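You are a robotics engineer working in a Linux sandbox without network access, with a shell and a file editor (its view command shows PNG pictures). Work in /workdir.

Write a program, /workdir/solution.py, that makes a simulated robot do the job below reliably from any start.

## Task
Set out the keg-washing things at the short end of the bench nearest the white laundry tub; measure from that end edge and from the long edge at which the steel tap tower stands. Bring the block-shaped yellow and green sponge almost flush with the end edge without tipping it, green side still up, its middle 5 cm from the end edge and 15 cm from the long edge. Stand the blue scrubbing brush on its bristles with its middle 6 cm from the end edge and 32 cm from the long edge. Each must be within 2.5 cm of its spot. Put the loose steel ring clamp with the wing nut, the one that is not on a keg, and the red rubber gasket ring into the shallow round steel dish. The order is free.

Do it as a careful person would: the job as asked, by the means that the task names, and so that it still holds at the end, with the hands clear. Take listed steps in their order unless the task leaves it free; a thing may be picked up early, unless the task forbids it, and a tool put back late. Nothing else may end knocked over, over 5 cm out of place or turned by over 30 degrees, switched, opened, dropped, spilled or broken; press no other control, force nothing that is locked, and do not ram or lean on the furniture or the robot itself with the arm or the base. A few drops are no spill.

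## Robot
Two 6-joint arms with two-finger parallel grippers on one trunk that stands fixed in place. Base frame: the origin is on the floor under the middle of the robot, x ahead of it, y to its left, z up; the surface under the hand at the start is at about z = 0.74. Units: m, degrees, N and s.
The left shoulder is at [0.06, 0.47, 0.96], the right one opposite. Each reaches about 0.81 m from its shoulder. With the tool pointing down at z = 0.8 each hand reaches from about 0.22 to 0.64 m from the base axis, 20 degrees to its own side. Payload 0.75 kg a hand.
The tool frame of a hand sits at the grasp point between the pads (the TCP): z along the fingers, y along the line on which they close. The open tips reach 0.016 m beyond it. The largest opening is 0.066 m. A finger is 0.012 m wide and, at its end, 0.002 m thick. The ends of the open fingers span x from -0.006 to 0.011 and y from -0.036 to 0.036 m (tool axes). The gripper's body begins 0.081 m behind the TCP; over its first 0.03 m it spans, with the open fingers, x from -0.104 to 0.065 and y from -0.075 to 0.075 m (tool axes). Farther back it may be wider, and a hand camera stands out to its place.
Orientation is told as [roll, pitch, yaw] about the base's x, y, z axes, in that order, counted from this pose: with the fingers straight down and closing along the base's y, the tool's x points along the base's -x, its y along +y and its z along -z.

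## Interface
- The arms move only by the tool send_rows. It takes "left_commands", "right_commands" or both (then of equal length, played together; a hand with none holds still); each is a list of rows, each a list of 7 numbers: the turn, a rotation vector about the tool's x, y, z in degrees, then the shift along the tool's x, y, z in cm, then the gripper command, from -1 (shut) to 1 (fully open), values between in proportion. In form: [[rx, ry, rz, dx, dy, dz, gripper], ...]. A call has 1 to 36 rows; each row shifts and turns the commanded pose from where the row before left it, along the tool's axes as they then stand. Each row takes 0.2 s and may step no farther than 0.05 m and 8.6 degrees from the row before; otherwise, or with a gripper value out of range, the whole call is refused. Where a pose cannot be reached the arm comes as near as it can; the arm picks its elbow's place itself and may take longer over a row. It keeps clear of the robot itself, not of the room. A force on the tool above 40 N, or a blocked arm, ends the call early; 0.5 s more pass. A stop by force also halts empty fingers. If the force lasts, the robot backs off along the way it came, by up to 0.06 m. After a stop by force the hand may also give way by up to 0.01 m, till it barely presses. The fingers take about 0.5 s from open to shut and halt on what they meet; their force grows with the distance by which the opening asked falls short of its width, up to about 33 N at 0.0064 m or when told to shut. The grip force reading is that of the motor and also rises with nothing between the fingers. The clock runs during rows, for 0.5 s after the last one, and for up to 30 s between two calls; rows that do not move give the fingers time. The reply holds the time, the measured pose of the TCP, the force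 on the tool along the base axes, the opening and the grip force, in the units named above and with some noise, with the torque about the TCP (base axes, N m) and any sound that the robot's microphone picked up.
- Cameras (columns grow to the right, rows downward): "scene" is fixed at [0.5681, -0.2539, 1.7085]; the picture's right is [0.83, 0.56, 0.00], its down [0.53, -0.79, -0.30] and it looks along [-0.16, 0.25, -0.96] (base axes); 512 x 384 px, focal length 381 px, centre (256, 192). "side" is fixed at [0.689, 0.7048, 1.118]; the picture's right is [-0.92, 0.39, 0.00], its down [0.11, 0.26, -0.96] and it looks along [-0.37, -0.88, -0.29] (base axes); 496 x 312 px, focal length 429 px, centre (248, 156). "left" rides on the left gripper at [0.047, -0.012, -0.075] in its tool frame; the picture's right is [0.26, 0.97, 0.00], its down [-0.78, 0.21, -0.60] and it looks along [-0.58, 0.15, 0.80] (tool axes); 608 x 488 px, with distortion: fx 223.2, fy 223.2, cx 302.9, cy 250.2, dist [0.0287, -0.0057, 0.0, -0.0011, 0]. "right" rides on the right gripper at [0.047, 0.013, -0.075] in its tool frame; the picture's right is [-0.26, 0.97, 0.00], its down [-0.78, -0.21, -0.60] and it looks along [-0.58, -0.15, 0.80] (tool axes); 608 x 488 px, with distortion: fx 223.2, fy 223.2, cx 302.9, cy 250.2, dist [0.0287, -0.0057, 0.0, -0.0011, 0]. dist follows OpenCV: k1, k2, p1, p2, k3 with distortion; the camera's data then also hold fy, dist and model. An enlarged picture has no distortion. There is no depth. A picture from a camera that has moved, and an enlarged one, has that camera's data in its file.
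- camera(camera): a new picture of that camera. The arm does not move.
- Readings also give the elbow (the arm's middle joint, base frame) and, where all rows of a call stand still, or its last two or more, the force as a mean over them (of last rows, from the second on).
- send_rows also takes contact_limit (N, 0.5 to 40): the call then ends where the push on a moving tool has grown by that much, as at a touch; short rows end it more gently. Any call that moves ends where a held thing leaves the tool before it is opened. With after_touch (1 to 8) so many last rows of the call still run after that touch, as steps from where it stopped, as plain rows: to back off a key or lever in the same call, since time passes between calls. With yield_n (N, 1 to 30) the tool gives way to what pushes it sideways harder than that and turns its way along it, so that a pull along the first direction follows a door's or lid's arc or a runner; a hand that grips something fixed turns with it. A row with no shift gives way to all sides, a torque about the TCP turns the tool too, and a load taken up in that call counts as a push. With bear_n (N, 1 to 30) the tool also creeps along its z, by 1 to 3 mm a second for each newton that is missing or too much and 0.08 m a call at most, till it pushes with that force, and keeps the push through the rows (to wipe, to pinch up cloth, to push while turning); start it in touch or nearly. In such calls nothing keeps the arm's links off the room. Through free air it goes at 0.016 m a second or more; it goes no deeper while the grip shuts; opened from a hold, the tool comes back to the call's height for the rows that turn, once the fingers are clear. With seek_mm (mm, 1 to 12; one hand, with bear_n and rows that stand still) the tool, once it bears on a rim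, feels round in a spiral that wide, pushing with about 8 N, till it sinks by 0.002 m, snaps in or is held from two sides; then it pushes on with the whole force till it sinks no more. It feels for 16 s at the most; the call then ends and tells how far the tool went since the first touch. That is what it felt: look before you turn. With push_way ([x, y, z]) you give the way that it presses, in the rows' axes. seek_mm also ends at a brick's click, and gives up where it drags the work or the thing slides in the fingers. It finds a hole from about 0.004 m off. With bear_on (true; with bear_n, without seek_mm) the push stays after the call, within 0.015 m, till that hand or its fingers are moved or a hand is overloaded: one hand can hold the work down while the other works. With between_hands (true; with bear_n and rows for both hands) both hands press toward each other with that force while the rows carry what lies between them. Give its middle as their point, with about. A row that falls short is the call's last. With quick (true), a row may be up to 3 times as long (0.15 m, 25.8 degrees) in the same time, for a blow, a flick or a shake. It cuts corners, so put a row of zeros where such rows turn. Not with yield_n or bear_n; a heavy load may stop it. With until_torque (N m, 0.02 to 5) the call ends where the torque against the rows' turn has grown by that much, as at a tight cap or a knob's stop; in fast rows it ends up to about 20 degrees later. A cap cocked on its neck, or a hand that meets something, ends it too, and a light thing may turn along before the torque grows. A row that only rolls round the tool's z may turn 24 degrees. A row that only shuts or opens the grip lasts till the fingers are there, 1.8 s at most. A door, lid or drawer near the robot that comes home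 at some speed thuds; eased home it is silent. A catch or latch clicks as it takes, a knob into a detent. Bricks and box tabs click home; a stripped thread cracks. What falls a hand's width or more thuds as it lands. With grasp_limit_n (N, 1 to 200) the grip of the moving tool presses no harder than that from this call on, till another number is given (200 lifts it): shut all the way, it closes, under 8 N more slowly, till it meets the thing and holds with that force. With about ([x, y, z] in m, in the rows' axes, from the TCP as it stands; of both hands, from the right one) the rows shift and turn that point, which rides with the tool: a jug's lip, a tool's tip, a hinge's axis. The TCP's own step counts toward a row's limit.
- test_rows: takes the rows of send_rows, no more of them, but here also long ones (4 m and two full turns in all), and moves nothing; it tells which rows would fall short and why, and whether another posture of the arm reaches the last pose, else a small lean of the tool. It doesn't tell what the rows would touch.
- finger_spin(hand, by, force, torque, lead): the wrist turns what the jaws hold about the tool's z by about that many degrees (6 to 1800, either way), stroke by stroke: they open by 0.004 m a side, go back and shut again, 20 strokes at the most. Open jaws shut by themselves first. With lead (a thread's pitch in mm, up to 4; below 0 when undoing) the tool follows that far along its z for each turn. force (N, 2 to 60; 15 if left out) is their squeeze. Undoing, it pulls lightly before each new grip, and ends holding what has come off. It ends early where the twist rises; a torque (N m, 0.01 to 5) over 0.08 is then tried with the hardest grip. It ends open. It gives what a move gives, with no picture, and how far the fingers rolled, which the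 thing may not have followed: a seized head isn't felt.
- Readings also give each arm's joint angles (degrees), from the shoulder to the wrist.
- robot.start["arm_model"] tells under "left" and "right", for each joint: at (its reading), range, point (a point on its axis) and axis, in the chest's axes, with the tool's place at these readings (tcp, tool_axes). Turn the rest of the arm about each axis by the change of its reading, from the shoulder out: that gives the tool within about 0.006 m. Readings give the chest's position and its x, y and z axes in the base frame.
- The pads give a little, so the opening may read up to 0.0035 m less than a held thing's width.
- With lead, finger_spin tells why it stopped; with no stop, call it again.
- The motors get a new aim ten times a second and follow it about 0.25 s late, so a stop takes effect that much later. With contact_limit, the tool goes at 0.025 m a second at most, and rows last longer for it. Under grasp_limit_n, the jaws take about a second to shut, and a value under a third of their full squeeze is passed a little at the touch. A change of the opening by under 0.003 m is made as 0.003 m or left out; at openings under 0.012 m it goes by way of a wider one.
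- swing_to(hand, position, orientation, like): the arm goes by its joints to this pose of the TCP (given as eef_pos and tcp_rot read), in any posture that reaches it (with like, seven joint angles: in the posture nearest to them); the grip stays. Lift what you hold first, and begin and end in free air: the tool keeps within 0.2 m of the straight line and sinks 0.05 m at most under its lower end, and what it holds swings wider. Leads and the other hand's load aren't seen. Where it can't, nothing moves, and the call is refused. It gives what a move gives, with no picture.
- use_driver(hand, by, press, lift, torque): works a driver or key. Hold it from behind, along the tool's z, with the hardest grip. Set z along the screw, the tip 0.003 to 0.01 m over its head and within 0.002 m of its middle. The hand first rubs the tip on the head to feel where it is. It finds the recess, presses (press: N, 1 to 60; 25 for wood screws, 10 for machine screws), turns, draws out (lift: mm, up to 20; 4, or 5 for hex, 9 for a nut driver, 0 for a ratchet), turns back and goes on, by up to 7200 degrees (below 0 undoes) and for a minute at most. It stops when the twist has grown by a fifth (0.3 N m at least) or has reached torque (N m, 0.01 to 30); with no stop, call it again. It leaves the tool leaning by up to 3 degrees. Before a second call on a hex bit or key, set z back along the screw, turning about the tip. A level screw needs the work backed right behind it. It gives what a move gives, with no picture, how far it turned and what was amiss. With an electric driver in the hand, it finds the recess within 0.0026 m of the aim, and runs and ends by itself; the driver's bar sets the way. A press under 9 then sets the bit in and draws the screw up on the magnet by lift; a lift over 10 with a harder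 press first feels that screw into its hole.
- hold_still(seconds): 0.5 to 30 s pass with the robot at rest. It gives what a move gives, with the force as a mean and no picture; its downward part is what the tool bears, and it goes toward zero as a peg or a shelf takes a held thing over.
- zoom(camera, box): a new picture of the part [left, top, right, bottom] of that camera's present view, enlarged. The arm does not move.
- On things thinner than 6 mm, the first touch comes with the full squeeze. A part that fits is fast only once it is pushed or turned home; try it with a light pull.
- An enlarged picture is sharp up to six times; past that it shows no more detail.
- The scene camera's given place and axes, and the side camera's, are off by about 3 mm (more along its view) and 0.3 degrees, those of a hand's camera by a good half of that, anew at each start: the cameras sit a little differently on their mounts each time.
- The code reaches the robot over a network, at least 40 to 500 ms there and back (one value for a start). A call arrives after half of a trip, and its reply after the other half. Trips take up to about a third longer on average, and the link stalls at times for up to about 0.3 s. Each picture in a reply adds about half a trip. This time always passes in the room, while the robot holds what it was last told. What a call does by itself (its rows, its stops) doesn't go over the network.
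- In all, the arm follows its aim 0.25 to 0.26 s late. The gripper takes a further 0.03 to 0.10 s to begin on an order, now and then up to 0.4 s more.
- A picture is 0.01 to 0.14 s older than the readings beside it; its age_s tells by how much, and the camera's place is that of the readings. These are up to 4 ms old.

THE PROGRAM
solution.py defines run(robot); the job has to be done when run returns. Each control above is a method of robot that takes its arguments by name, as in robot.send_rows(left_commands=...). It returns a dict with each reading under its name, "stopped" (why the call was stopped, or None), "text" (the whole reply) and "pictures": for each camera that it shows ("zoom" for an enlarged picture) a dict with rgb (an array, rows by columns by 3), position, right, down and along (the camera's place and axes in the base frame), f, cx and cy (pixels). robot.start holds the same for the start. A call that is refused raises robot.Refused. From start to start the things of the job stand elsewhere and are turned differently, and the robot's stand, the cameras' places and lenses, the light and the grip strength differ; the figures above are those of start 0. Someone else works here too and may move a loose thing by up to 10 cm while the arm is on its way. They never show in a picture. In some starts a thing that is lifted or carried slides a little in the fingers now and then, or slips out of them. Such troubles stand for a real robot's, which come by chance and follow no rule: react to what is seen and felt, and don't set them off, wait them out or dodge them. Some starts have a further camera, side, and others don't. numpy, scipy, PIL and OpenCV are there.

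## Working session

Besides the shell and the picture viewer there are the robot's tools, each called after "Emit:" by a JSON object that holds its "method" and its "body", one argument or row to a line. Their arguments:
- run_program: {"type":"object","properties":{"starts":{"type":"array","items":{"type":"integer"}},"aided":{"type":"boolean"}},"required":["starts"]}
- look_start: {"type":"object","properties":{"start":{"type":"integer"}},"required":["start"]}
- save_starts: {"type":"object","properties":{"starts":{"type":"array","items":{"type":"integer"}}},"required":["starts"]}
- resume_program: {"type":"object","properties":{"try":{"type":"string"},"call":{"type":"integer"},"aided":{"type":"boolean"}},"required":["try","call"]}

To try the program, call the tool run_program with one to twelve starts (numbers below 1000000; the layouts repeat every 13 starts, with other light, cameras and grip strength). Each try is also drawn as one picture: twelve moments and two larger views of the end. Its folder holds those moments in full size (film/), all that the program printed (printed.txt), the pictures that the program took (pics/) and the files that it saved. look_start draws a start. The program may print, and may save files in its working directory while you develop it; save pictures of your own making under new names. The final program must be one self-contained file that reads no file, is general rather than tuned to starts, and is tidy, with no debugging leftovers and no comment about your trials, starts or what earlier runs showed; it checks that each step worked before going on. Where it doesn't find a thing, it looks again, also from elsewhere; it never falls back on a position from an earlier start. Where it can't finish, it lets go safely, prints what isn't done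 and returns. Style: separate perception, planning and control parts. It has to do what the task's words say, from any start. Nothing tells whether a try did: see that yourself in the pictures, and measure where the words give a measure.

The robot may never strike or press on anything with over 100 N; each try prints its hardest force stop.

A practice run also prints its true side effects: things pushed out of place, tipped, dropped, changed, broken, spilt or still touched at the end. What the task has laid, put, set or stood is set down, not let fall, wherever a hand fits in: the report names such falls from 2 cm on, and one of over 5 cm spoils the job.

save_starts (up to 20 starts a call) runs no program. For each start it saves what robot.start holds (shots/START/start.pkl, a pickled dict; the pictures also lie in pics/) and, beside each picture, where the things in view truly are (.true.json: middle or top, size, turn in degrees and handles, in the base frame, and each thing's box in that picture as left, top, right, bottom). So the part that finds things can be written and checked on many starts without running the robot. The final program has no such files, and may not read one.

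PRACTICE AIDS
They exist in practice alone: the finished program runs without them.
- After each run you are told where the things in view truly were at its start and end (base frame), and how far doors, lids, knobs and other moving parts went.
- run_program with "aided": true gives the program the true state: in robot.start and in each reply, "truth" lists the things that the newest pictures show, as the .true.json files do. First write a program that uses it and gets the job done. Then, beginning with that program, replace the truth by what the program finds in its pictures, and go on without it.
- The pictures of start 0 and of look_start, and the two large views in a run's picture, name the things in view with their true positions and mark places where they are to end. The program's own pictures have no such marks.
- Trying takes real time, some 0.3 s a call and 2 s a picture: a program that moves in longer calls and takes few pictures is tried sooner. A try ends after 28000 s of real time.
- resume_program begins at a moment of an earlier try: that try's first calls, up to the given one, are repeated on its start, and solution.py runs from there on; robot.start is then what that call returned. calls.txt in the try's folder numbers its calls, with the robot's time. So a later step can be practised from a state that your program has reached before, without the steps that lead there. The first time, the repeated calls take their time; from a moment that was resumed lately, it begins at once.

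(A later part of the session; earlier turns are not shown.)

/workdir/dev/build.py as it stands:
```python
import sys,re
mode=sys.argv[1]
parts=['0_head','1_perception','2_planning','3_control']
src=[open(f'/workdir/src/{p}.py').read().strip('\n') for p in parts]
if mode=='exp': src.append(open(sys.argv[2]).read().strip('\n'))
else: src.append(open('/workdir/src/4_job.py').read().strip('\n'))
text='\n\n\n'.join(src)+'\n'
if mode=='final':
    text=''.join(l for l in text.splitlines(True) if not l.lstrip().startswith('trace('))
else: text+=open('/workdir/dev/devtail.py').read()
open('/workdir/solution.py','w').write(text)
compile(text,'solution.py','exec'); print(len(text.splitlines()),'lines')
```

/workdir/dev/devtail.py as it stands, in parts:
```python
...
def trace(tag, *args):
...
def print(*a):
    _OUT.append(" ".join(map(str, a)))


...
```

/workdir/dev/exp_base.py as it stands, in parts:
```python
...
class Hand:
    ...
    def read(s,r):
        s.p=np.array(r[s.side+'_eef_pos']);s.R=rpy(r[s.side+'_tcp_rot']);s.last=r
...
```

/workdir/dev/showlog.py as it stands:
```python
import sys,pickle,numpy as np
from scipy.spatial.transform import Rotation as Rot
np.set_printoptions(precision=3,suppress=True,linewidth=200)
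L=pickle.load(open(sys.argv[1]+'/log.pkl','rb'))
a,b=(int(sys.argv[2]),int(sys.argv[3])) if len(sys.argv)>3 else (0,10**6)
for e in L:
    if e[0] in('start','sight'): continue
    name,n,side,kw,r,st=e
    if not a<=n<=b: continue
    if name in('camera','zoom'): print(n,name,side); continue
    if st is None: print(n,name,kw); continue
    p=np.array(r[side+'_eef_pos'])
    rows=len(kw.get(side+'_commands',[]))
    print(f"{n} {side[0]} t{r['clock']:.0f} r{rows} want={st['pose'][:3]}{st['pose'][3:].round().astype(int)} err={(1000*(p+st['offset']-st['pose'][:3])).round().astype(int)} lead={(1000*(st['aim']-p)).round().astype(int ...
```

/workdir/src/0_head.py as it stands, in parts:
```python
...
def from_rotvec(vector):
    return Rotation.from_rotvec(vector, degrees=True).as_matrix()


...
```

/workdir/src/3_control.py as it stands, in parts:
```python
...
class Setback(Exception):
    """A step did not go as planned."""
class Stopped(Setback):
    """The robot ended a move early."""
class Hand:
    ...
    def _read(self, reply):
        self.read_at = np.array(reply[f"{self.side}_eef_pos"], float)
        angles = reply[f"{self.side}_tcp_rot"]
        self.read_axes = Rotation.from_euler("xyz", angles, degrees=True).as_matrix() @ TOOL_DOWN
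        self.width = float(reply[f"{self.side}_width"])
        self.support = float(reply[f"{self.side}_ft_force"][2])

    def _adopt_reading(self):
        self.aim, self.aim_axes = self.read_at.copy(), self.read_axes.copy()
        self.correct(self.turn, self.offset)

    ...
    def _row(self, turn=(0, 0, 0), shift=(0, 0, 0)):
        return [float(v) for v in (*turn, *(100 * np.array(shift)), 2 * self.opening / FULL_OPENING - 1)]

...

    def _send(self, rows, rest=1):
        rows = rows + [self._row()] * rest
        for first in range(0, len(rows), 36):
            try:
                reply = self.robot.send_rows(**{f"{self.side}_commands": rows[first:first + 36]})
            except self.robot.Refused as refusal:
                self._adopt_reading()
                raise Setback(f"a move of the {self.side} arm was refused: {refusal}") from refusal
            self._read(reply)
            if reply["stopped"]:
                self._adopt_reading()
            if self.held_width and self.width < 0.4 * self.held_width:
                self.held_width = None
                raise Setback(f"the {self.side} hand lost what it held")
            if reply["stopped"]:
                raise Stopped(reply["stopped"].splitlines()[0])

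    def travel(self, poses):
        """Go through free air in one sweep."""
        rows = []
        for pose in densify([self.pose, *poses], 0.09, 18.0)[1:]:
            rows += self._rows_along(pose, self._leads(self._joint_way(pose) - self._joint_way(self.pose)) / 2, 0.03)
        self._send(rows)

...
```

View /workdir/pics/held.png

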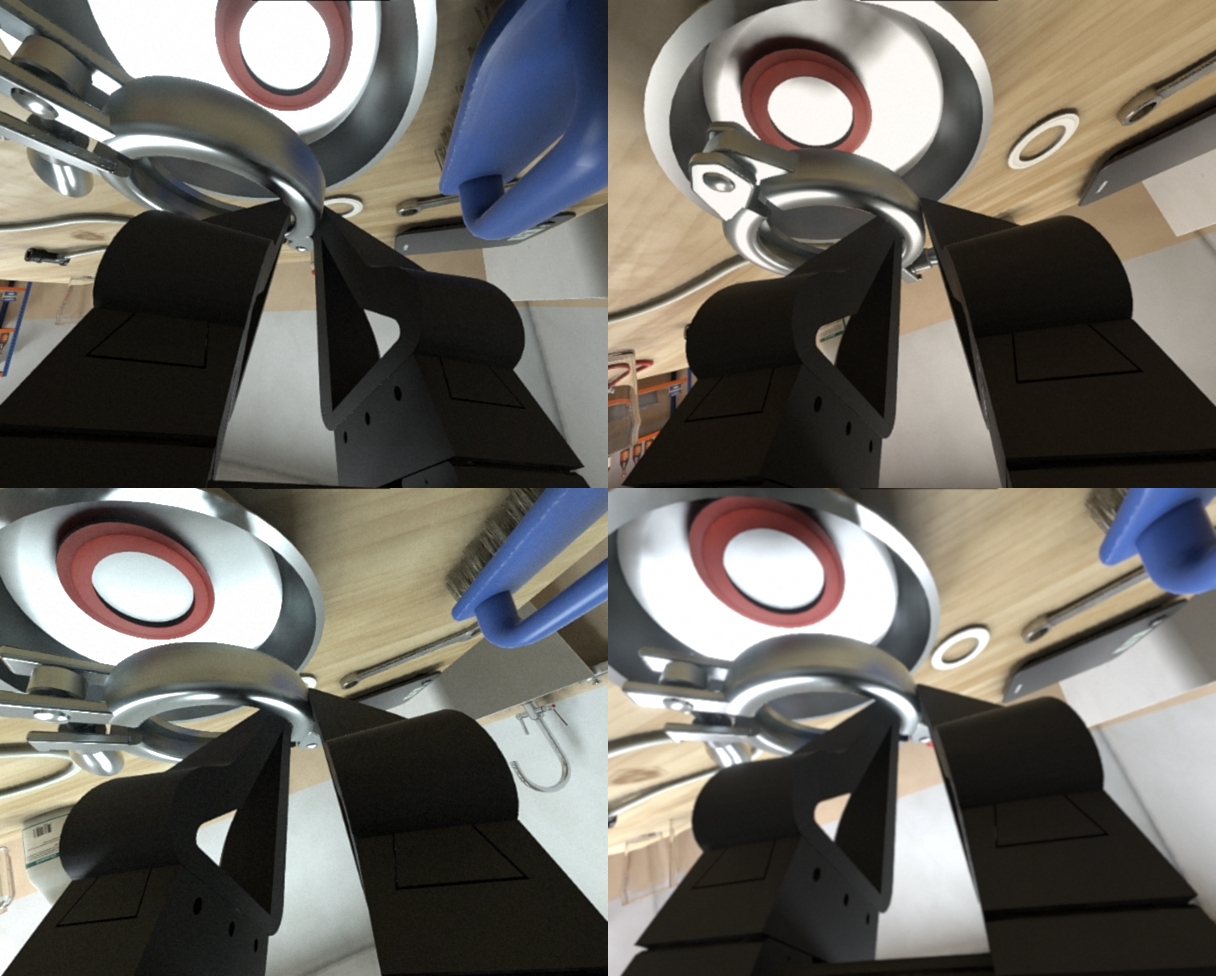

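```bash
cd /workdir && for r in 108 114 116; do grep -E "survey|MOVE" runs/017_start$r/trace.txt | head -5 | cut -c1-130; done; python dev/showlog.py runs/017_start114 80 100 | cut -c1-200;  python dev/showlog.py runs/017_start108 78 98 | cut -c1-200
```

```text
  survey scene k=[ 427 -426]/0/1.20 d=[ 608 -175]/0/1.00 g=[355 -59]/0/1.00 c=[ 349 -247]/9/0.91 b=[584  67]/1/1.00 s=[355 151]/0/
  MOVE gasket right [357. -32.] [-15.  26.   0.] [ 594. -158.] [-20.  38.  10.] 3.5
  survey scene k=[ 427 -426]/0/1.20 d=[ 608 -175]/0/0.93 g=[ 589 -181]/0/0.95 c=[ 349 -247]/9/0.90 b=[584  67]/0/1.00 s=[355 151]/
  MOVE clamp right [ 349. -214.] [-1. 26.  0.] [ 601. -153.] [-20.  38.  10.] 5.7
  survey scene k=[ 427 -426]/0/1.20 d=[ 598 -174]/0/0.96 b=[584  67]/0/1.00 s=[354 151]/-0/0.97 {'gasket', 'clamp'}
  survey scene k=[ 430 -366]/0/1.12 d=[599 -56]/0/1.00 g=[349  43]/0/0.99 c=[ 335 -203]/-175/0.92 b=[581 168]/0/0.99 s=[303 198]/-
  MOVE gasket right [344.  17.] [ 0. 20.  0.] [576. -90.] [  2.  44. -10.] 8.8
  survey scene k=[ 430 -366]/0/1.12 d=[596 -60]/0/0.95 g=[581 -67]/0/0.95 c=[ 334 -203]/-174/0.92 b=[581 168]/0/0.99 s=[303 198]/-
  MOVE clamp right [ 357. -178.] [-44.  32.   0.] [574. -23.] [13. 44. 10.] 11.5
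  survey scene k=[ 430 -366]/0/1.12 d=[584 -61]/0/0.98 b=[581 168]/0/1.00 s=[303 198]/-0/0.98 {'clamp', 'gasket'}
  survey scene k=[ 430 -417]/0/0.93 d=[ 629 -146]/0/0.82 g=[445 -43]/0/1.00 c=[ 410 -197]/-156/0.87 b=[602  61]/-0/1.00 s=[345  96
  MOVE gasket right [441. -69.] [ 0. 20.  0.] [ 603. -160.] [ -6.  38. -10.] 7.1
  survey scene k=[ 430 -417]/0/0.93 d=[ 624 -139]/0/0.84 g=[ 607 -131]/0/0.59 c=[ 410 -197]/-157/0.86 b=[602  61]/-0/1.00 s=[345  
  MOVE clamp right [ 424. -168.] [-27.  32.   0.] [615. -97.] [-6. 44. 10.] 8.3
  survey scene k=[ 430 -417]/0/0.93 d=[ 626 -134]/0/0.88 b=[602  61]/-0/1.00 s=[345  96]/-0/1.00 {'clamp', 'gasket'}
80 r t128 r5 want=[ 0.551 -0.04   0.829][ 7 43  9] err=[-1  1 -1] lead=[ 3 -1  0] F=[-14 -14   3] w=9.6 g=33 
81 r t130 r5 want=[ 0.574 -0.023  0.838][13 44 10] err=[-1 -3 -2] lead=[4 1 1] F=[-18 -17   3] w=9.6 g=33 
82 r t131 r3 want=[ 0.574 -0.023  0.838][13 44 10] err=[0 0 0] lead=[2 1 1] F=[-10 -10   2] w=9.6 g=33 
83 camera right
84 r t133 r3 want=[ 0.574 -0.023  0.838][13 44 10] err=[0 0 0] lead=[ 1  0 18] F=[ 8  7 -7] w=9.6 g=33 
85 r t134 r5 want=[ 0.574 -0.023  0.833][13 44 10] err=[-1 -1 -1] lead=[ 0 -2 -5] F=[5 5 3] w=9.6 g=33 
86 r t136 r3 want=[ 0.574 -0.023  0.825][13 44 10] err=[-1 -1 -2] lead=[ 0 -2 -4] F=[3 6 2] w=9.6 g=33 
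87 r t137 r3 want=[ 0.574 -0.023  0.817][13 44 10] err=[-1 -1 -2] lead=[ 0 -2 -4] F=[1 3 3] w=9.6 g=33 
88 r t138 r3 want=[ 0.574 -0.023  0.809][13 44 10] err=[-1 -1 -1] lead=[ 0 -2 -4] F=[1 3 4] w=9.6 g=33 
89 r t139 r3 want=[ 0.574 -0.023  0.801][13 44 10] err=[-2 -2 -2] lead=[ 0 -1 -4] F=[-4 -5  4] w=9.6 g=33 
90 r t141 r3 want=[ 0.574 -0.023  0.793][13 44 10] err=[-2 -2 -2] lead=[ 0 -1 -3] F=[-2 -2  4] w=9.6 g=33 
91 r t142 r3 want=[ 0.574 -0.023  0.788][13 44 10] err=[-2 -2 -2] lead=[ 0  0 -3] F=[-5 -6  5] w=9.6 g=33 
92 r t143 r3 want=[ 0.574 -0.023  0.785][13 44 10] err=[-2 -2 -1] lead=[ 0  0 -4] F=[-6 -6  5] w=9.6 g=33 
93 r t144 r3 want=[ 0.574 -0.023  0.782][13 44 10] err=[-2 -2 -1] lead=[ 0 -1 -4] F=[-5 -7  4] w=9.6 g=33 
94 r t146 r3 want=[ 0.574 -0.023  0.779][13 44 10] err=[-2 -3 -2] lead=[ 1  0 -4] F=[-9 -9  6] w=9.6 g=33 
95 r t147 r3 want=[ 0.574 -0.023  0.776][13 44 10] err=[-1 -2  0] lead=[ 0 -1 -6] F=[-14 -16  10] w=9.6 g=33 
96 r t148 r2 want=[ 0.574 -0.023  0.775][13 44 10] err=[-1 -2  1] lead=[-1 -1 -7] F=[-10 -11   9] w=9.6 g=32 
97 r t150 r4 want=[ 0.574 -0.023  0.775][13 44 10] err=[ 0 -2  1] lead=[-1 -1 -7] F=[-2 -4  1] w=21.7 g=0 
98 r t152 r6 want=[ 0.574 -0.023  0.807][13 44 10] err=[ 0 -1 -3] lead=[ 2  2 22] F=[ 11  11 -10] w=21.7 g=0 
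99 r t154 r5 want=[ 0.574 -0.023  0.838][13 44 10] err=[0 1 3] lead=[ 3  4 25] F=[ 9  9 -8] w=21.7 g=0 
100 r t158 r18 want=[ 0.15 -0.17  1.05][0 0 0] err=[ 0 -2 -3] lead=[-1 -1  6] F=[ 5 15  4] w=21.7 g=0 
78 r t119 r3 want=[ 0.601 -0.153  0.836][-20  38  10] err=[-2  3 -5] lead=[ 4 -3 21] F=[15 12 -6] w=10.5 g=26 
79 r t120 r3 want=[ 0.601 -0.153  0.836][-20  38  10] err=[-4  1 -7] lead=[ 4 -1 26] F=[18 14 -8] w=10.5 g=26 
80 camera right
81 r t122 r3 want=[ 0.601 -0.153  0.836][-20  38  10] err=[-3  0 -6] lead=[ 7  2 34] F=[  8   7 -10] w=10.5 g=26 
82 r t123 r3 want=[ 0.601 -0.153  0.836][-20  38  10] err=[-3  1 -2] lead=[ 6  1 33] F=[ 18  14 -10] w=10.5 g=26 
83 r t124 r6 want=[ 0.601 -0.153  0.831][-20  38  10] err=[-6 -1 -7] lead=[ 3 -2  0] F=[-1 -2  2] w=10.5 g=26 
84 r t126 r3 want=[ 0.601 -0.153  0.823][-20  38  10] err=[-5 -1 -6] lead=[ 2 -2 -1] F=[0 0 3] w=10.5 g=26 
85 r t127 r3 want=[ 0.601 -0.153  0.815][-20  38  10] err=[-5 -1 -6] lead=[ 2 -3 -1] F=[-3 -2  3] w=10.5 g=26 
86 r t128 r3 want=[ 0.601 -0.153  0.807][-20  38  10] err=[-5 -1 -6] lead=[ 2 -3 -1] F=[-3 -2  4] w=10.5 g=26 
87 r t129 r3 want=[ 0.601 -0.153  0.799][-20  38  10] err=[-5 -1 -5] lead=[ 2 -3 -2] F=[-2 -1  3] w=10.5 g=26 
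88 r t130 r3 want=[ 0.601 -0.153  0.792][-20  38  10] err=[-6 -1 -8] lead=[ 3 -2  1] F=[-6 -5  4] w=10.5 g=26 
89 r t132 r3 want=[ 0.601 -0.153  0.788][-20  38  10] err=[-6 -1 -7] lead=[ 2 -2  1] F=[-7 -6  4] w=10.5 g=26 
90 r t133 r3 want=[ 0.601 -0.153  0.785][-20  38  10] err=[-6 -1 -7] lead=[ 3 -3  0] F=[-8 -6  4] w=10.5 g=26 
91 r t134 r3 want=[ 0.601 -0.153  0.782][-20  38  10] err=[-6 -1 -6] lead=[ 2 -3 -1] F=[-9 -7  5] w=10.5 g=27 
92 r t135 r3 want=[ 0.601 -0.153  0.779][-20  38  10] err=[-5  0 -3] lead=[ 2 -3 -3] F=[-4 -2  6] w=10.4 g=26 
93 r t136 r3 want=[ 0.601 -0.153  0.776][-20  38  10] err=[-5  0 -1] lead=[ 1 -3 -5] F=[-9 -6  8] w=10.5 g=26 
94 r t137 r2 want=[ 0.601 -0.153  0.774][-20  38  10] err=[-4  0  0] lead=[ 1 -4 -7] F=[-13 -10   9] w=10.5 g=26 
95 r t139 r4 want=[ 0.601 -0.153  0.774][-20  38  10] err=[-5 -1 -6] lead=[ 2 -3 -1] F=[-14 -11   6] w=21.5 g=0 
96 r t141 r7 want=[ 0.601 -0.153  0.805][-20  38  10] err=[1 2 6] lead=[ 6  1 29] F=[ 0  2 -9] w=21.5 g=0 
97 r t142 r5 want=[ 0.601 -0.153  0.836][-20  38  10] err=[1 1 1] lead=[ 4  2 28] F=[  1  -1 -10] w=21.5 g=0 
98 r t147 r21 want=[ 0.15 -0.17  1.05][0 0 0] err=[ 0 -1 -1] lead=[-1 -1  9] F=[ 2  2 -9] w=21.5 g=0 
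```

```bash
cd /workdir && python - <<'E'
import pickle,glob,numpy as np
from scipy.spatial.transform import Rotation as R
TD=np.diag([-1.,1,-1])
rows=[]
for f in sorted(glob.glob('runs/01[4-7]*/log.pkl')):
    L=pickle.load(open(f,'rb'))
    for e in L:
        if e[0]!='send_rows': continue
        name,n,side,kw,r,st=e
        if st is None or r['stopped']: continue
        A=R.from_euler('xyz',r[side+'_tcp_rot'],degrees=True).as_matrix()@TD
        d=R.from_matrix(A.T@st['aim_axes']).as_rotvec(degrees=True)
        rows.append((f[5:17],n,r[side+'_joint angles'][5],np.linalg.norm(d),d,r[side+'_joint angles']))
b=np.array([r[2] for r in rows]); d=np.array([r[3] for r in rows])
for lo,hi in((0,20),(20,25),(25,30),(30,35),(35,45),(45,60),(60,130)):
    m=(b>=lo)&(b<hi)
    if m.any(): print(lo,hi,m.sum(),np.percentile(d[m],[10,50,90,100]).round(1))
for r in rows:
    if r[2]<27: print(r[0],r[1],r[2],round(r[3],1),r[4].round(1),r[5])
E
```

```text
0 20 17 [1.5 3.4 3.7 3.9]
20 25 51 [0.3 0.8 3.3 3.6]
25 30 65 [0.5 1.  3.1 3.7]
30 35 78 [0.4 1.  3.4 4.5]
35 45 180 [0.4 0.9 2.8 3.7]
45 60 209 [0.4 0.8 1.8 3.5]
60 130 105 [0.4 0.7 1.2 3.9]
017_start108 59 26.8 0.5 [ 0.3 -0.2 -0.4] [50.7, 21.6, 0.0, 124.5, -51.8, 26.8, 99.6]
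017_start108 60 26.6 0.5 [ 0.1 -0.2 -0.5] [50.8, 22.3, 0.0, 124.3, -52.4, 26.6, 100.2]
017_start108 61 25.8 0.5 [ 0.1 -0.2 -0.5] [50.8, 23.7, 0.0, 124.2, -54.7, 25.8, 102.8]
017_start108 62 25.0 0.5 [ 0.1 -0.2 -0.4] [50.9, 25.2, 0.0, 124.2, -57.2, 25.0, 105.5]
017_start108 63 24.7 0.5 [ 0.1 -0.2 -0.4] [50.9, 26.0, 0.0, 124.0, -58.3, 24.7, 106.7]
017_start108 64 24.4 0.6 [ 0.3 -0.  -0.5] [50.9, 26.6, 0.0, 123.7, -59.3, 24.4, 107.8]
017_start108 65 24.1 1.1 [ 0.7  0.5 -0.7] [50.9, 26.9, 0.0, 123.7, -61.4, 24.1, 110.1]
017_start108 66 24.1 1.2 [ 0.8  0.7 -0.7] [51.0, 27.0, 0.0, 123.7, -62.0, 24.1, 110.9]
017_start108 67 24.1 0.9 [0.7 0.5 0.3] [51.0, 27.0, 0.0, 123.7, -61.5, 24.1, 109.3]
017_start108 68 24.5 0.3 [ 0.   0.3 -0.2] [50.8, 26.9, 0.0, 123.7, -60.6, 24.5, 108.8]
017_start108 69 25.0 1.1 [-0.5 -0.9 -0.2] [50.7, 23.5, 0.0, 124.5, -56.6, 25.0, 105.0]
017_start108 70 26.1 1.0 [ 0.9 -0.2 -0.3] [48.2, 24.1, 0.0, 119.8, -51.4, 26.1, 99.1]
017_start108 120 26.0 2.1 [ 0.8 -1.9 -0.5] [37.3, 38.1, 0.0, 92.2, -75.0, 26.0, 97.1]
017_start108 121 23.2 1.9 [ 0.5 -1.8 -0.4] [34.7, 35.9, 0.0, 96.6, -80.9, 23.2, 101.4]
017_start108 122 23.1 0.8 [ 0.1 -0.6  0.5] [34.9, 35.9, 0.0, 96.6, -80.7, 23.1, 101.5]
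017_start108 123 23.2 1.3 [ 0.2 -1.2 -0.1] [34.9, 35.9, 0.0, 96.6, -80.5, 23.2, 101.1]
017_start108 124 23.2 0.4 [-0.1 -0.1  0.4] [34.9, 36.5, 0.0, 96.5, -82.5, 23.2, 103.3]
017_start108 125 23.2 0.4 [-0.  -0.2  0.4] [34.9, 37.2, 0.0, 96.5, -83.9, 23.2, 104.8]
017_start108 126 23.2 0.3 [-0.1 -0.1  0.3] [34.9, 37.7, 0.0, 96.5, -84.9, 23.2, 105.9]
017_start108 127 23.2 0.3 [ 0.  -0.1  0.3] [34.9, 38.0, 0.0, 96.5, -85.6, 23.2, 106.6]
017_start108 128 23.2 0.5 [ 0.1 -0.3  0.3] [34.9, 38.5, 0.0, 96.4, -86.0, 23.2, 107.1]
017_start108 129 23.2 0.2 [-0.  -0.1  0.1] [34.9, 38.6, 0.0, 96.4, -86.8, 23.2, 107.8]
017_start108 130 23.2 0.3 [-0.1  0.3  0. ] [34.8, 38.9, 0.0, 96.3, -88.3, 23.2, 109.1]
017_start108 131 23.2 0.5 [-0.1  0.5 -0.2] [34.8, 39.1, 0.0, 96.2, -89.2, 23.2, 109.7]
017_start108 132 23.1 0.4 [-0.1  0.4 -0.3] [34.8, 39.1, 0.0, 96.2, -88.9, 23.1, 109.4]
017_start108 133 22.9 0.6 [-0.3  0.5  0.2] [34.8, 39.2, 0.0, 96.2, -89.4, 22.9, 110.3]
017_start108 134 23.0 2.0 [ 0.3 -1.9 -0.5] [34.8, 35.7, 0.0, 96.7, -80.5, 23.0, 101.0]
017_start108 135 23.8 2.4 [ 0.4 -2.3 -0.7] [34.8, 32.4, 0.0, 96.1, -72.5, 23.8, 92.2]
017_start112 44 26.9 0.6 [ 0.1  0.3 -0.4] [41.0, 54.6, 0.0, 65.7, 7.9, 26.9, 8.8]
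017_start112 45 26.9 0.4 [ 0.   0.  -0.4] [41.0, 54.9, 0.0, 65.7, 8.4, 26.9, 8.4]
017_start112 70 25.7 3.4 [ 0.4 -3.3 -1. ] [59.7, 55.4, 0.0, 61.7, -7.1, 25.7, 10.4]
017_start112 71 24.5 3.6 [ 0.6 -3.4 -1.2] [57.8, 53.8, 0.0, 64.9, -12.3, 24.5, 15.1]
017_start112 72 23.9 3.6 [ 0.5 -3.4 -0.8] [55.7, 52.6, 0.0, 67.1, -16.8, 23.9, 19.5]
017_start112 73 22.9 3.4 [ 0.3 -3.2 -0.9] [53.5, 51.3, 0.0, 69.6, -21.3, 22.9, 23.6]
017_start112 74 23.7 3.0 [ 0.2 -2.9 -0.9] [51.5, 50.1, 0.0, 70.4, -24.2, 23.7, 26.6]
017_start112 75 25.1 3.3 [ 0.2 -3.  -1.2] [49.2, 49.1, 0.0, 70.4, -25.9, 25.1, 27.8]
017_start112 76 26.6 3.4 [ 0.  -3.2 -1.2] [47.0, 48.3, 0.0, 70.3, -27.3, 26.6, 29.1]
017_start112 88 26.8 1.5 [-0.2  0.6  1.3] [42.6, 52.8, 0.0, 67.4, -33.6, 26.8, 37.0]
017_start112 89 26.3 1.8 [-0.2  0.8  1.6] [42.6, 53.2, 0.0, 67.3, -34.1, 26.3, 37.8]
017_start112 90 26.1 2.0 [-0.2  0.7  1.8] [42.6, 53.7, 0.0, 67.2, -34.4, 26.1, 38.4]
017_start112 91 25.8 2.0 [-0.3  0.8  1.8] [42.6, 53.9, 0.0, 67.1, -34.8, 25.8, 38.7]
017_start112 92 25.5 2.0 [-0.3  1.   1.7] [42.5, 54.2, 0.0, 67.1, -35.3, 25.5, 39.1]
017_start112 93 25.2 2.1 [-0.2  1.   1.9] [42.5, 54.5, 0.0, 67.1, -35.5, 25.2, 39.5]
017_start112 94 25.1 2.1 [-0.2  0.8  1.9] [42.4, 54.8, 0.0, 67.0, -35.7, 25.1, 39.8]
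017_start112 95 25.1 2.8 [-0.4  0.7  2.7] [42.3, 54.8, 0.0, 67.0, -35.0, 25.1, 39.7]
017_start112 96 25.0 2.3 [-0.2 -0.1  2.3] [42.2, 49.0, 0.0, 70.8, -34.8, 25.0, 39.2]
017_start112 127 24.8 3.2 [-1.2 -1.2  2.7] [23.1, 40.1, 0.0, 87.0, -38.4, 24.8, 57.5]
017_start112 128 25.1 3.2 [-0.3 -2.   2.5] [23.2, 39.8, 0.0, 86.7, -39.0, 25.1, 57.8]
017_start112 129 22.4 3.3 [-1.  -1.6  2.7] [21.8, 37.0, 0.0, 92.8, -41.7, 22.4, 60.7]
017_start112 130 19.4 3.1 [-1.1 -1.4  2.5] [20.3, 33.9, 0.0, 98.7, -47.0, 19.4, 65.3]
017_start112 131 19.9 3.6 [-0.3 -2.2  2.8] [20.4, 33.5, 0.0, 98.1, -46.7, 19.9, 65.3]
017_start112 132 19.6 3.3 [-1.4 -0.   3. ] [20.5, 34.4, 0.0, 98.3, -47.2, 19.6, 65.5]
017_start112 133 19.8 3.5 [-0.6 -2.2  2.6] [20.5, 33.5, 0.0, 98.2, -46.5, 19.8, 65.0]
017_start112 134 19.9 3.7 [-1.4 -0.1  3.4] [20.5, 33.8, 0.0, 97.7, -46.0, 19.9, 64.6]
017_start112 135 20.0 3.3 [-0.5 -2.   2.6] [20.6, 33.8, 0.0, 97.8, -46.6, 20.0, 65.0]
017_start112 136 19.5 3.6 [-1.4 -0.1  3.4] [20.6, 34.4, 0.0, 97.5, -47.2, 19.5, 65.9]
017_start112 137 19.5 3.4 [-1.2 -0.2  3.2] [20.6, 34.8, 0.0, 97.4, -47.6, 19.5, 66.2]
017_start112 138 19.5 3.4 [-1.1 -0.2  3.2] [20.6, 35.2, 0.0, 97.2, -48.4, 19.5, 67.0]
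017_start112 139 19.2 3.6 [-1.2  0.2  3.4] [20.6, 35.3, 0.0, 97.2, -49.4, 19.2, 68.2]
017_start112 140 19.0 3.6 [-1.2  0.5  3.4] [20.6, 35.5, 0.0, 97.2, -50.4, 19.0, 69.1]
017_start112 141 18.7 3.9 [-1.4  0.8  3.5] [20.6, 35.6, 0.0, 97.1, -51.4, 18.7, 70.3]
017_start112 142 18.7 3.4 [-1.2  0.1  3.1] [20.6, 36.3, 0.0, 97.1, -50.9, 18.7, 69.6]
017_start112 143 19.9 3.3 [-0.7 -1.7  2.8] [20.5, 33.1, 0.0, 98.1, -46.4, 19.9, 65.0]
017_start112 144 22.4 3.3 [-0.8 -2.   2.5] [20.4, 30.4, 0.0, 97.6, -39.5, 22.4, 57.2]
017_start112 145 22.3 3.5 [-1.4 -0.1  3.2] [20.3, 30.4, 0.0, 97.6, -39.9, 22.3, 57.7]
017_start114 87 26.5 1.0 [ 0.3  0.1 -0.9] [45.7, 52.5, 0.0, 64.3, -38.8, 26.5, 67.3]
017_start114 88 25.8 0.9 [ 0.4  0.1 -0.9] [45.7, 53.4, 0.0, 64.3, -40.0, 25.8, 68.4]
017_start114 89 25.3 0.8 [ 0.1 -0.  -0.8] [45.7, 54.2, 0.0, 64.3, -40.9, 25.3, 69.4]
017_start114 90 24.7 0.9 [ 0.2 -0.  -0.9] [45.7, 55.0, 0.0, 64.3, -42.1, 24.7, 70.9]
017_start114 91 24.3 0.8 [ 0.1 -0.  -0.8] [45.7, 55.6, 0.0, 64.3, -43.0, 24.3, 71.7]
017_start114 92 24.1 0.7 [ 0.2  0.1 -0.7] [45.7, 55.9, 0.0, 64.3, -43.5, 24.1, 72.2]
017_start114 93 23.9 0.7 [ 0.1 -0.  -0.7] [45.7, 56.2, 0.0, 64.3, -43.8, 23.9, 72.6]
017_start114 94 23.8 0.6 [ 0.  -0.2 -0.6] [45.7, 56.5, 0.0, 64.2, -44.0, 23.8, 72.7]
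017_start114 95 23.6 0.6 [ 0.1  0.  -0.6] [45.7, 56.7, 0.0, 64.1, -44.5, 23.6, 73.1]
017_start114 96 23.5 0.7 [ 0.2  0.2 -0.6] [45.7, 56.8, 0.0, 64.1, -45.0, 23.5, 73.6]
017_start114 97 23.5 0.8 [ 0.1  0.4 -0.6] [45.7, 56.8, 0.0, 64.0, -45.4, 23.5, 74.0]
017_start114 98 25.5 1.7 [-0.7 -1.5  0.2] [45.7, 53.9, 0.0, 64.1, -40.5, 25.5, 68.5]
017_start116 115 26.1 2.1 [ 0.7 -1.9 -0.5] [40.6, 42.6, 0.0, 85.6, -77.5, 26.1, 108.4]
017_start116 116 23.8 2.1 [ 0.6 -2.  -0.3] [38.1, 39.5, 0.0, 91.4, -84.0, 23.8, 113.9]
017_start116 117 21.8 1.9 [ 0.6 -1.8 -0.2] [35.4, 37.4, 0.0, 96.6, -92.9, 21.8, 121.7]
017_start116 118 20.3 1.8 [ 0.7 -1.7 -0.4] [32.7, 34.9, 0.0, 101.0, -100.8, 20.3, 127.9]
017_start116 119 19.8 0.7 [-0.5 -0.4  0.4] [32.4, 34.9, 0.0, 101.2, -101.3, 19.8, 128.3]
017_start116 120 19.7 1.3 [ 0.  -1.1  0.5] [32.6, 34.9, 0.0, 101.2, -99.6, 19.7, 126.9]
017_start116 121 20.0 0.8 [-0.4 -0.5  0.4] [32.7, 35.6, 0.0, 101.1, -102.9, 20.0, 130.2]
017_start116 122 20.1 0.8 [-0.5 -0.4  0.5] [32.7, 36.1, 0.0, 101.1, -104.6, 20.1, 132.0]
017_start116 123 20.2 0.9 [-0.5 -0.4  0.6] [32.7, 36.6, 0.0, 101.1, -105.9, 20.2, 133.5]
017_start116 124 20.3 0.9 [-0.6 -0.4  0.5] [32.7, 37.0, 0.0, 101.1, -107.0, 20.3, 134.6]
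017_start116 125 20.5 0.8 [-0.5 -0.4  0.5] [32.7, 37.5, 0.0, 101.1, -108.2, 20.5, 135.8]
017_start116 126 20.6 0.8 [-0.4 -0.4  0.5] [32.7, 37.7, 0.0, 101.0, -108.5, 20.6, 136.1]
017_start116 127 20.8 0.6 [-0.4 -0.1  0.4] [32.7, 37.9, 0.0, 101.0, -109.5, 20.8, 137.0]
017_start116 128 21.0 0.6 [-0.6  0.2  0.1] [32.7, 38.2, 0.0, 100.8, -110.4, 21.0, 137.7]
017_start116 129 21.0 0.3 [-0.3  0.   0. ] [32.8, 38.2, 0.0, 100.7, -109.4, 21.0, 136.6]
017_start116 130 21.0 0.4 [-0.2 -0.2  0.3] [32.8, 38.2, 0.0, 100.7, -108.6, 21.0, 136.1]
017_start116 131 19.7 1.7 [ 0.2 -1.7 -0.2] [32.5, 34.2, 0.0, 101.3, -100.2, 19.7, 127.2]
017_start116 132 19.6 2.5 [ 0.7 -2.3 -0.4] [32.7, 31.3, 0.0, 101.1, -90.1, 19.6, 116.4]
```

```bash
cd /workdir && python - <<'E'
import pickle,numpy as np
from scipy.spatial.transform import Rotation as R
np.set_printoptions(precision=1,suppress=True)
TD=np.diag([-1.,1,-1])
L={e[1]:e for e in pickle.load(open('runs/017_start112/log.pkl','rb')) if e[0]=='send_rows'}
def rd(n):
    r=L[n][4]; return np.array(r['left_eef_pos']),R.from_euler('xyz',r['left_tcp_rot'],degrees=True).as_matrix()@TD
def replay(p,A,a,b):
    for n in range(a,b+1):
        if n not in L or L[n][2]!='left': continue
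        for row in L[n][3]['left_commands']:
            p=p+A@np.array(row[3:6])/100; A=A@R.from_rotvec(row[:3],degrees=True).as_matrix()
    return p,A
for label,(p,A) in dict(read95=rd(95),read94=rd(94),aim=(L[95][5]['aim'],L[95][5]['aim_axes']),mix=(L[95][5]['aim'],rd(95)[1])).items():
    for end in (99,110,146):
        q,B=replay(p,A,96,end); r,C=rd(end)
        print(label,end,1000*(q-r),R.from_matrix(C.T@B).as_rotvec(degrees=True))
print(L[95][4]['text'])
print(L[95][3])
E
```

```text
read95 99 [ 4.3 -5.7 18.5] [-0.9  1.  -0.2]
read95 110 [ 3.9 -4.5 19.4] [-1.2  0.9 -0.1]
read95 146 [ 1.5 -6.6 20.2] [-1.1  0.7 -0.3]
read94 99 [ 6.1 -5.4 20.4] [-1.4  0.6  0.3]
read94 110 [ 5.7 -4.2 21.3] [-1.7  0.5  0.4]
read94 146 [ 3.3 -6.3 22.2] [-1.6  0.4  0.3]
aim 99 [12.6 -4.7 21.2] [-3.1  0.9  1.6]
aim 110 [12.2 -3.5 22.1] [-3.4  0.8  1.7]
aim 146 [ 9.7 -5.6 23. ] [-3.3  0.6  1.6]
mix 99 [ 0.7 -4.5  6.8] [-0.9  1.  -0.2]
mix 110 [ 0.3 -3.3  7.7] [-1.2  0.9 -0.1]
mix 146 [-2.1 -5.4  8.6] [-1.1  0.7 -0.3]
clock: 148.7
left_eef_pos: [0.5747, 0.0673, 0.7715]
left_tcp_rot: [8.4, -38.7, -33.0]
left_ft_force: [-1.9, 2.1, -0.2]
left_mean force: [-2.61, 1.91, 0.08]
left_wrist_torque: [-0.01, -0.04, 0.03]
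left_width: 0.0241
left_grip_force: 0.0
left_joint angles: [42.3, 54.8, 0.0, 67.0, -35.0, 25.1, 39.7]
left_elbow: [0.267, 0.2821, 1.0842]
left hand out of reach, approached as far as the arm can: row 1 (row 1: the arm can't take that pose from this posture; short by 0.0 m and 3.0 degrees)
right_eef_pos: [0.1476, -0.1758, 1.0553]
right_tcp_rot: [0.8, -0.6, 0.3]
right_ft_force: [0.3, -0.1, -0.2]
right_mean force: [0.12, 0.4, 0.1]
right_wrist_torque: [-0.04, 0.04, 0.01]
right_width: 0.066
right_grip_force: 0.1
right_joint angles: [73.7, -10.5, 0.0, 102.6, -0.3, 87.0, 73.4]
right_elbow: [0.0611, -0.466, 1.266]
left joints allow a turn about the tool's z of: [210.0, -130.0]
chest position: [-0.0002, -0.0, 0.96]
chest axes: [[1.0, 0.0, 0.0], [0.0, 1.0, 0.0], [0.0, 0.0, 1.0]]
{'left_commands': [[0.0, 0.0, 0.0, 0.0, 0.0, 0.0, -0.2666666666666667], [0.0, 0.0, 0.0, 0.0, 0.0, 0.0, -0.2666666666666667], [0.0, 0.0, 0.0, 0.0, 0.0, 0.0, -0.2666666666666667], [0.0, 0.0, 0.0, 0.0, 0.0, 0.0, -0.2666666666666667]]}
```

```bash
cd /workdir && cp solution.py /tmp/solution_dev_017.py && cat > solution.py <<'E'
import numpy as np
from scipy.spatial.transform import Rotation as R
TD=np.diag([-1.,1,-1])
np.set_printoptions(precision=1,suppress=True)
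def run(robot):
    s=robot.start
    print([k for k in s if 'model' in k])
    g=-0.2667
    def show(tag,r): print(tag,r['clock'],r['left_eef_pos'],r['left_tcp_rot'],r['left_joint angles'],r['left_ft_force'],r['left_width'],r['stopped'],[k for k in r if 'reach' in k])
    show('start',s)
    r=robot.swing_to(hand='left',position=s['left_eef_pos'],orientation=s['left_tcp_rot'],like=s['left_joint angles'])
    show('swing',r); print(r['text'][:700])
    p=np.array(s['left_eef_pos']); A=R.from_euler('xyz',s['left_tcp_rot'],degrees=True).as_matrix()@TD
    def go(q,B,n):
        nonlocal p,A
        turn=R.from_matrix(A.T@B).as_rotvec(degrees=True)/n; rows=[]
        for _ in range(n):
            rows.append([*turn,*(100*A.T@(q-p)/n),g]); A=A@R.from_rotvec(turn,degrees=True).as_matrix()
        p=q
        r=robot.send_rows(left_commands=[[float(v) for v in x] for x in rows]+[[0,0,0,0,0,0,g]])
        show('go',r); print('  err',1000*(np.array(r['left_eef_pos'])-q))
    go(p+(0,0,0.12),A,8)
    go(np.array([0.24,0.47,1.05]),TD,22)
E
```

```text
(no output)
```

Emit:
{"method": "resume_program", "body": {
  "try": "017_start112",
  "call": 95
}}

```text
start 112: the program ran to its end; ended at 157 s after 3 calls; force stops 0; side effects: none; picture: runs/018_start112/film.png
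truly, at the start (base frame, m): sponge middle [0.341, 0.281, 0.756]; bench top [0.55, -0.365, 0.74], turned 90.0 degrees; scrubbing brush middle [0.618, 0.172, 0.782], turned -180.0 degrees; spare clamp middle [0.334, -0.146, 0.749], turned 168.0 degrees; steel parts dish middle [0.556, 0.034, 0.76], turned 180.0 degrees; red spare gasket middle [0.398, 0.009, 0.742], turned 126.0 degrees; spare clamp swing bolt middle [0.287, -0.158, 0.75], turned to 0.1 degrees (shut 0.0, open 95.0); spare clamp jaw middle [0.329, -0.183, 0.749], turned to -0.1 degrees (shut 0.0, open 115.0); spare clamp wing nut middle [0.281, -0.188, 0.75], turned to 46.1 degrees (shut 0.0, open 2520.0); small keg clamp jaw middle [0.433, -0.299, 1.057], turned to -0.2 degrees (shut 0.0, open 115.0); small keg clamp wing nut middle [0.481, -0.291, 1.057], turned to 4.7 degrees (shut 0.0, open 2520.0); small keg cap middle [0.43, -0.321, 0.983], turned 90.0 degrees; small keg gas post middle [0.416, -0.312, 1.081], turned to 0.0 degrees (shut 0.0, open 180.0); small keg middle [0.43, -0.32, 0.898], turned 90.0 degrees; small keg clamp swing bolt middle [0.476, -0.322, 1.057], turned to 0.1 degrees (shut 0.0, open 95.0); small keg clamp middle [0.43, -0.337, 1.057], turned -8.0 degrees
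truly, at the end (base frame, m): sponge middle [0.341, 0.281, 0.756]; bench top [0.55, -0.365, 0.74], turned 90.0 degrees; scrubbing brush middle [0.618, 0.172, 0.782], turned -180.0 degrees; spare clamp middle [0.547, 0.056, 0.762], turned -154.0 degrees; steel parts dish middle [0.561, 0.047, 0.76], turned -179.0 degrees; red spare gasket middle [0.559, 0.067, 0.744], turned 114.0 degrees; small keg gas post middle [0.416, -0.312, 1.081], turned to 0.0 degrees (shut 0.0, open 180.0); small keg clamp jaw middle [0.433, -0.299, 1.057], turned to -0.2 degrees (shut 0.0, open 115.0); small keg clamp middle [0.43, -0.337, 1.057], turned -8.0 degrees; small keg cap middle [0.43, -0.321, 0.983], turned 90.0 degrees; small keg clamp wing nut middle [0.481, -0.291, 1.057], turned to 4.7 degrees (shut 0.0, open 2520.0); small keg clamp swing bolt middle [0.476, -0.322, 1.057], turned to 0.1 degrees (shut 0.0, open 95.0); small keg middle [0.43, -0.32, 0.898], turned 90.0 degrees; small keg beer post middle [0.455, -0.348, 1.194], turned to 0.0 degrees (shut 0.0, open 180.0)
truly, parts that move: spare clamp swing bolt turns from 0 (shut) to 95 (open) degrees: 0.1 at the start, -0 to 0.1 on the way, -0 at the end; spare clamp jaw turns from 0 (shut) to 115 (open) degrees: -0.1 at the start, -0.1 to -0 on the way, -0 at the end; spare clamp wing nut turns from 0 (shut) to 2520 (open) degrees: 46.1 at the start, 46.1 to 47.1 on the way, 47.1 at the end; small keg clamp jaw turns from 0 (shut) to 115 (open) degrees: -0.2 at the start, -0.2 to -0.2 on the way, -0.2 at the end; small keg clamp wing nut turns from 0 (shut) to 2520 (open) degrees: 4.7 at the start, 4.7 to 4.7 on the way, 4.7 at the end; small keg gas post turns from 0 (shut) to 180 (open) degrees: 0 at the start, 0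 to 0 on the way, 0 at the end; small keg clamp swing bolt turns from 0 (shut) to 95 (open) degrees: 0.1 at the start, 0.1 to 0.1 on the way, 0.1 at the end; small keg beer post turns from 0 (shut) to 180 (open) degrees: 0 at the start, 0 to 0 on the way, 0 at the end
['arm_model']
start 148.7 [0.5748, 0.0672, 0.7717] [8.4, -38.7, -33.0] [42.3, 54.8, 0.0, 67.0, -35.0, 25.1, 39.7] [-2.5, 2.9, 0.1] 0.0241 None ['left hand out of reach, approached as far as the arm can']
swing 149.5 [0.5742, 0.0677, 0.7692] [8.4, -38.5, -33.0] [42.3, 55.0, 0.0, 67.0, -35.0, 25.1, 39.8] [1.3, 0.6, 5.5] 0.0241 None []
clock: 149.5
left_eef_pos: [0.5742, 0.0677, 0.7692]
left_tcp_rot: [8.4, -38.5, -33.0]
left_ft_force: [1.3, 0.6, 5.5]
left_wrist_torque: [0.06, 0.06, 0.04]
left_width: 0.0241
left_grip_force: 0.0
left_joint angles: [42.3, 55.0, 0.0, 67.0, -35.0, 25.1, 39.8]
left_elbow: [0.2668, 0.2818, 1.0829]
right_eef_pos: [0.1475, -0.1758, 1.0551]
right_tcp_rot: [0.8, -0.6, 0.3]
right_ft_force: [0.6, 0.9, -0.1]
right_wrist_torque: [0.0, 0.0, 0.06]
right_width: 0.066
right_grip_force: 0.0
right_joint angles: [73.7, -10.5, 0.0, 102.6, -0.3, 87.0, 73.4]
right_elbow: [0.0611, -0.466, 1.2661]
chest position: [-0.0002, -0.0, 0.96]
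chest axes: [[1.0, 0.0, 0.0], [0.0, 1.0, 0.0], [0.0, 0.0, 1.0]]
go 152.0 [0.5692, 0.0736, 0.8533] [9.0, -35.2, -33.2] [42.2, 46.0, 0.0, 65.6, -23.7, 37.2, 26.8] [-0.1, 0.7, -8.4] 0.0241 None []
  err [ -5.6   6.4 -38.4]
go 157.3 [0.2408, 0.4686, 1.0479] [0.1, 0.7, -0.3] [0.6, -33.6, 0.0, 122.7, -0.1, 91.7, 0.3] [8.7, -2.2, 3.4] 0.0241 None []
  err [ 0.8 -1.4 -2.1]
```

```bash
cd /workdir && python - <<'E'
p='src/3_control.py'
s=open(p).read()
old=s[s.index("    def _send(self, rows, rest=1):"):s.index("    def travel(self, poses):")]
new='''    def _send(self, rows, rest=1):
        rows, fell_short = rows + [self._row()] * rest, False
        for first in range(0, len(rows), 36):
            try:
                reply = self.robot.send_rows(**{f"{self.side}_commands": rows[first:first + 36]})
            except self.robot.Refused as refusal:
                self._adopt_reading()
                raise Setback(f"a move of the {self.side} arm was refused: {refusal}") from refusal
            self._read(reply)
            fell_short |= "out of reach" in reply["text"]
            if reply["stopped"] or self._lost_hold():
                break
        if fell_short or first + 36 < len(rows) and not reply["stopped"]:
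            self._restate_aim(reply)
        if reply["stopped"]:
            self._adopt_reading()
        if self._lost_hold():
            self.held_width = None
            raise Setback(f"the {self.side} hand lost what it held")
        if reply["stopped"]:
            raise Stopped(reply["stopped"].splitlines()[0])

'''
new='''    def _play(self, rows):
        """Send rows, and tell why they were stopped, if they were."""
        fell_short = False
        for first in range(0, len(rows), 36):
            reply = self.robot.send_rows(**{f"{self.side}_commands": rows[first:first + 36]})
            self._read(reply)
            if reply["stopped"]:
                self._adopt_reading()
                return reply["stopped"].splitlines()[0]
            fell_short |= "out of reach" in reply["text"]
        if fell_short:
            self._restate_aim(reply)
        return None

    def _restate_aim(self, reply):
        """A row that falls short shifts the robot's aim by an untold amount, so it is set anew."""
        trace("restate", self.side)
        position, orientation, like = (reply[f"{self.side}_{key}"] for key in ("eef_pos", "tcp_rot", "joint angles"))
        self._adopt_reading()
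        with suppress(self.robot.Refused):
            self._read(self.robot.swing_to(hand=self.side, position=position, orientation=orientation, like=like))

    def _send(self, rows, rest=1):
        try:
            stop = self._play(rows + [self._row()] * rest)
        except self.robot.Refused as refusal:
            self._adopt_reading()
            raise Setback(f"a move of the {self.side} arm was refused: {refusal}") from refusal
        if self.held_width and self.width < 0.4 * self.held_width:
            self.held_width = None
            raise Setback(f"the {self.side} hand lost what it held")
        if stop:
            raise Stopped(stop)

'''
s=s.replace(old,new)
open(p,'w').write(s)
E
python dev/build.py dev
```

```text
1584 lines
```

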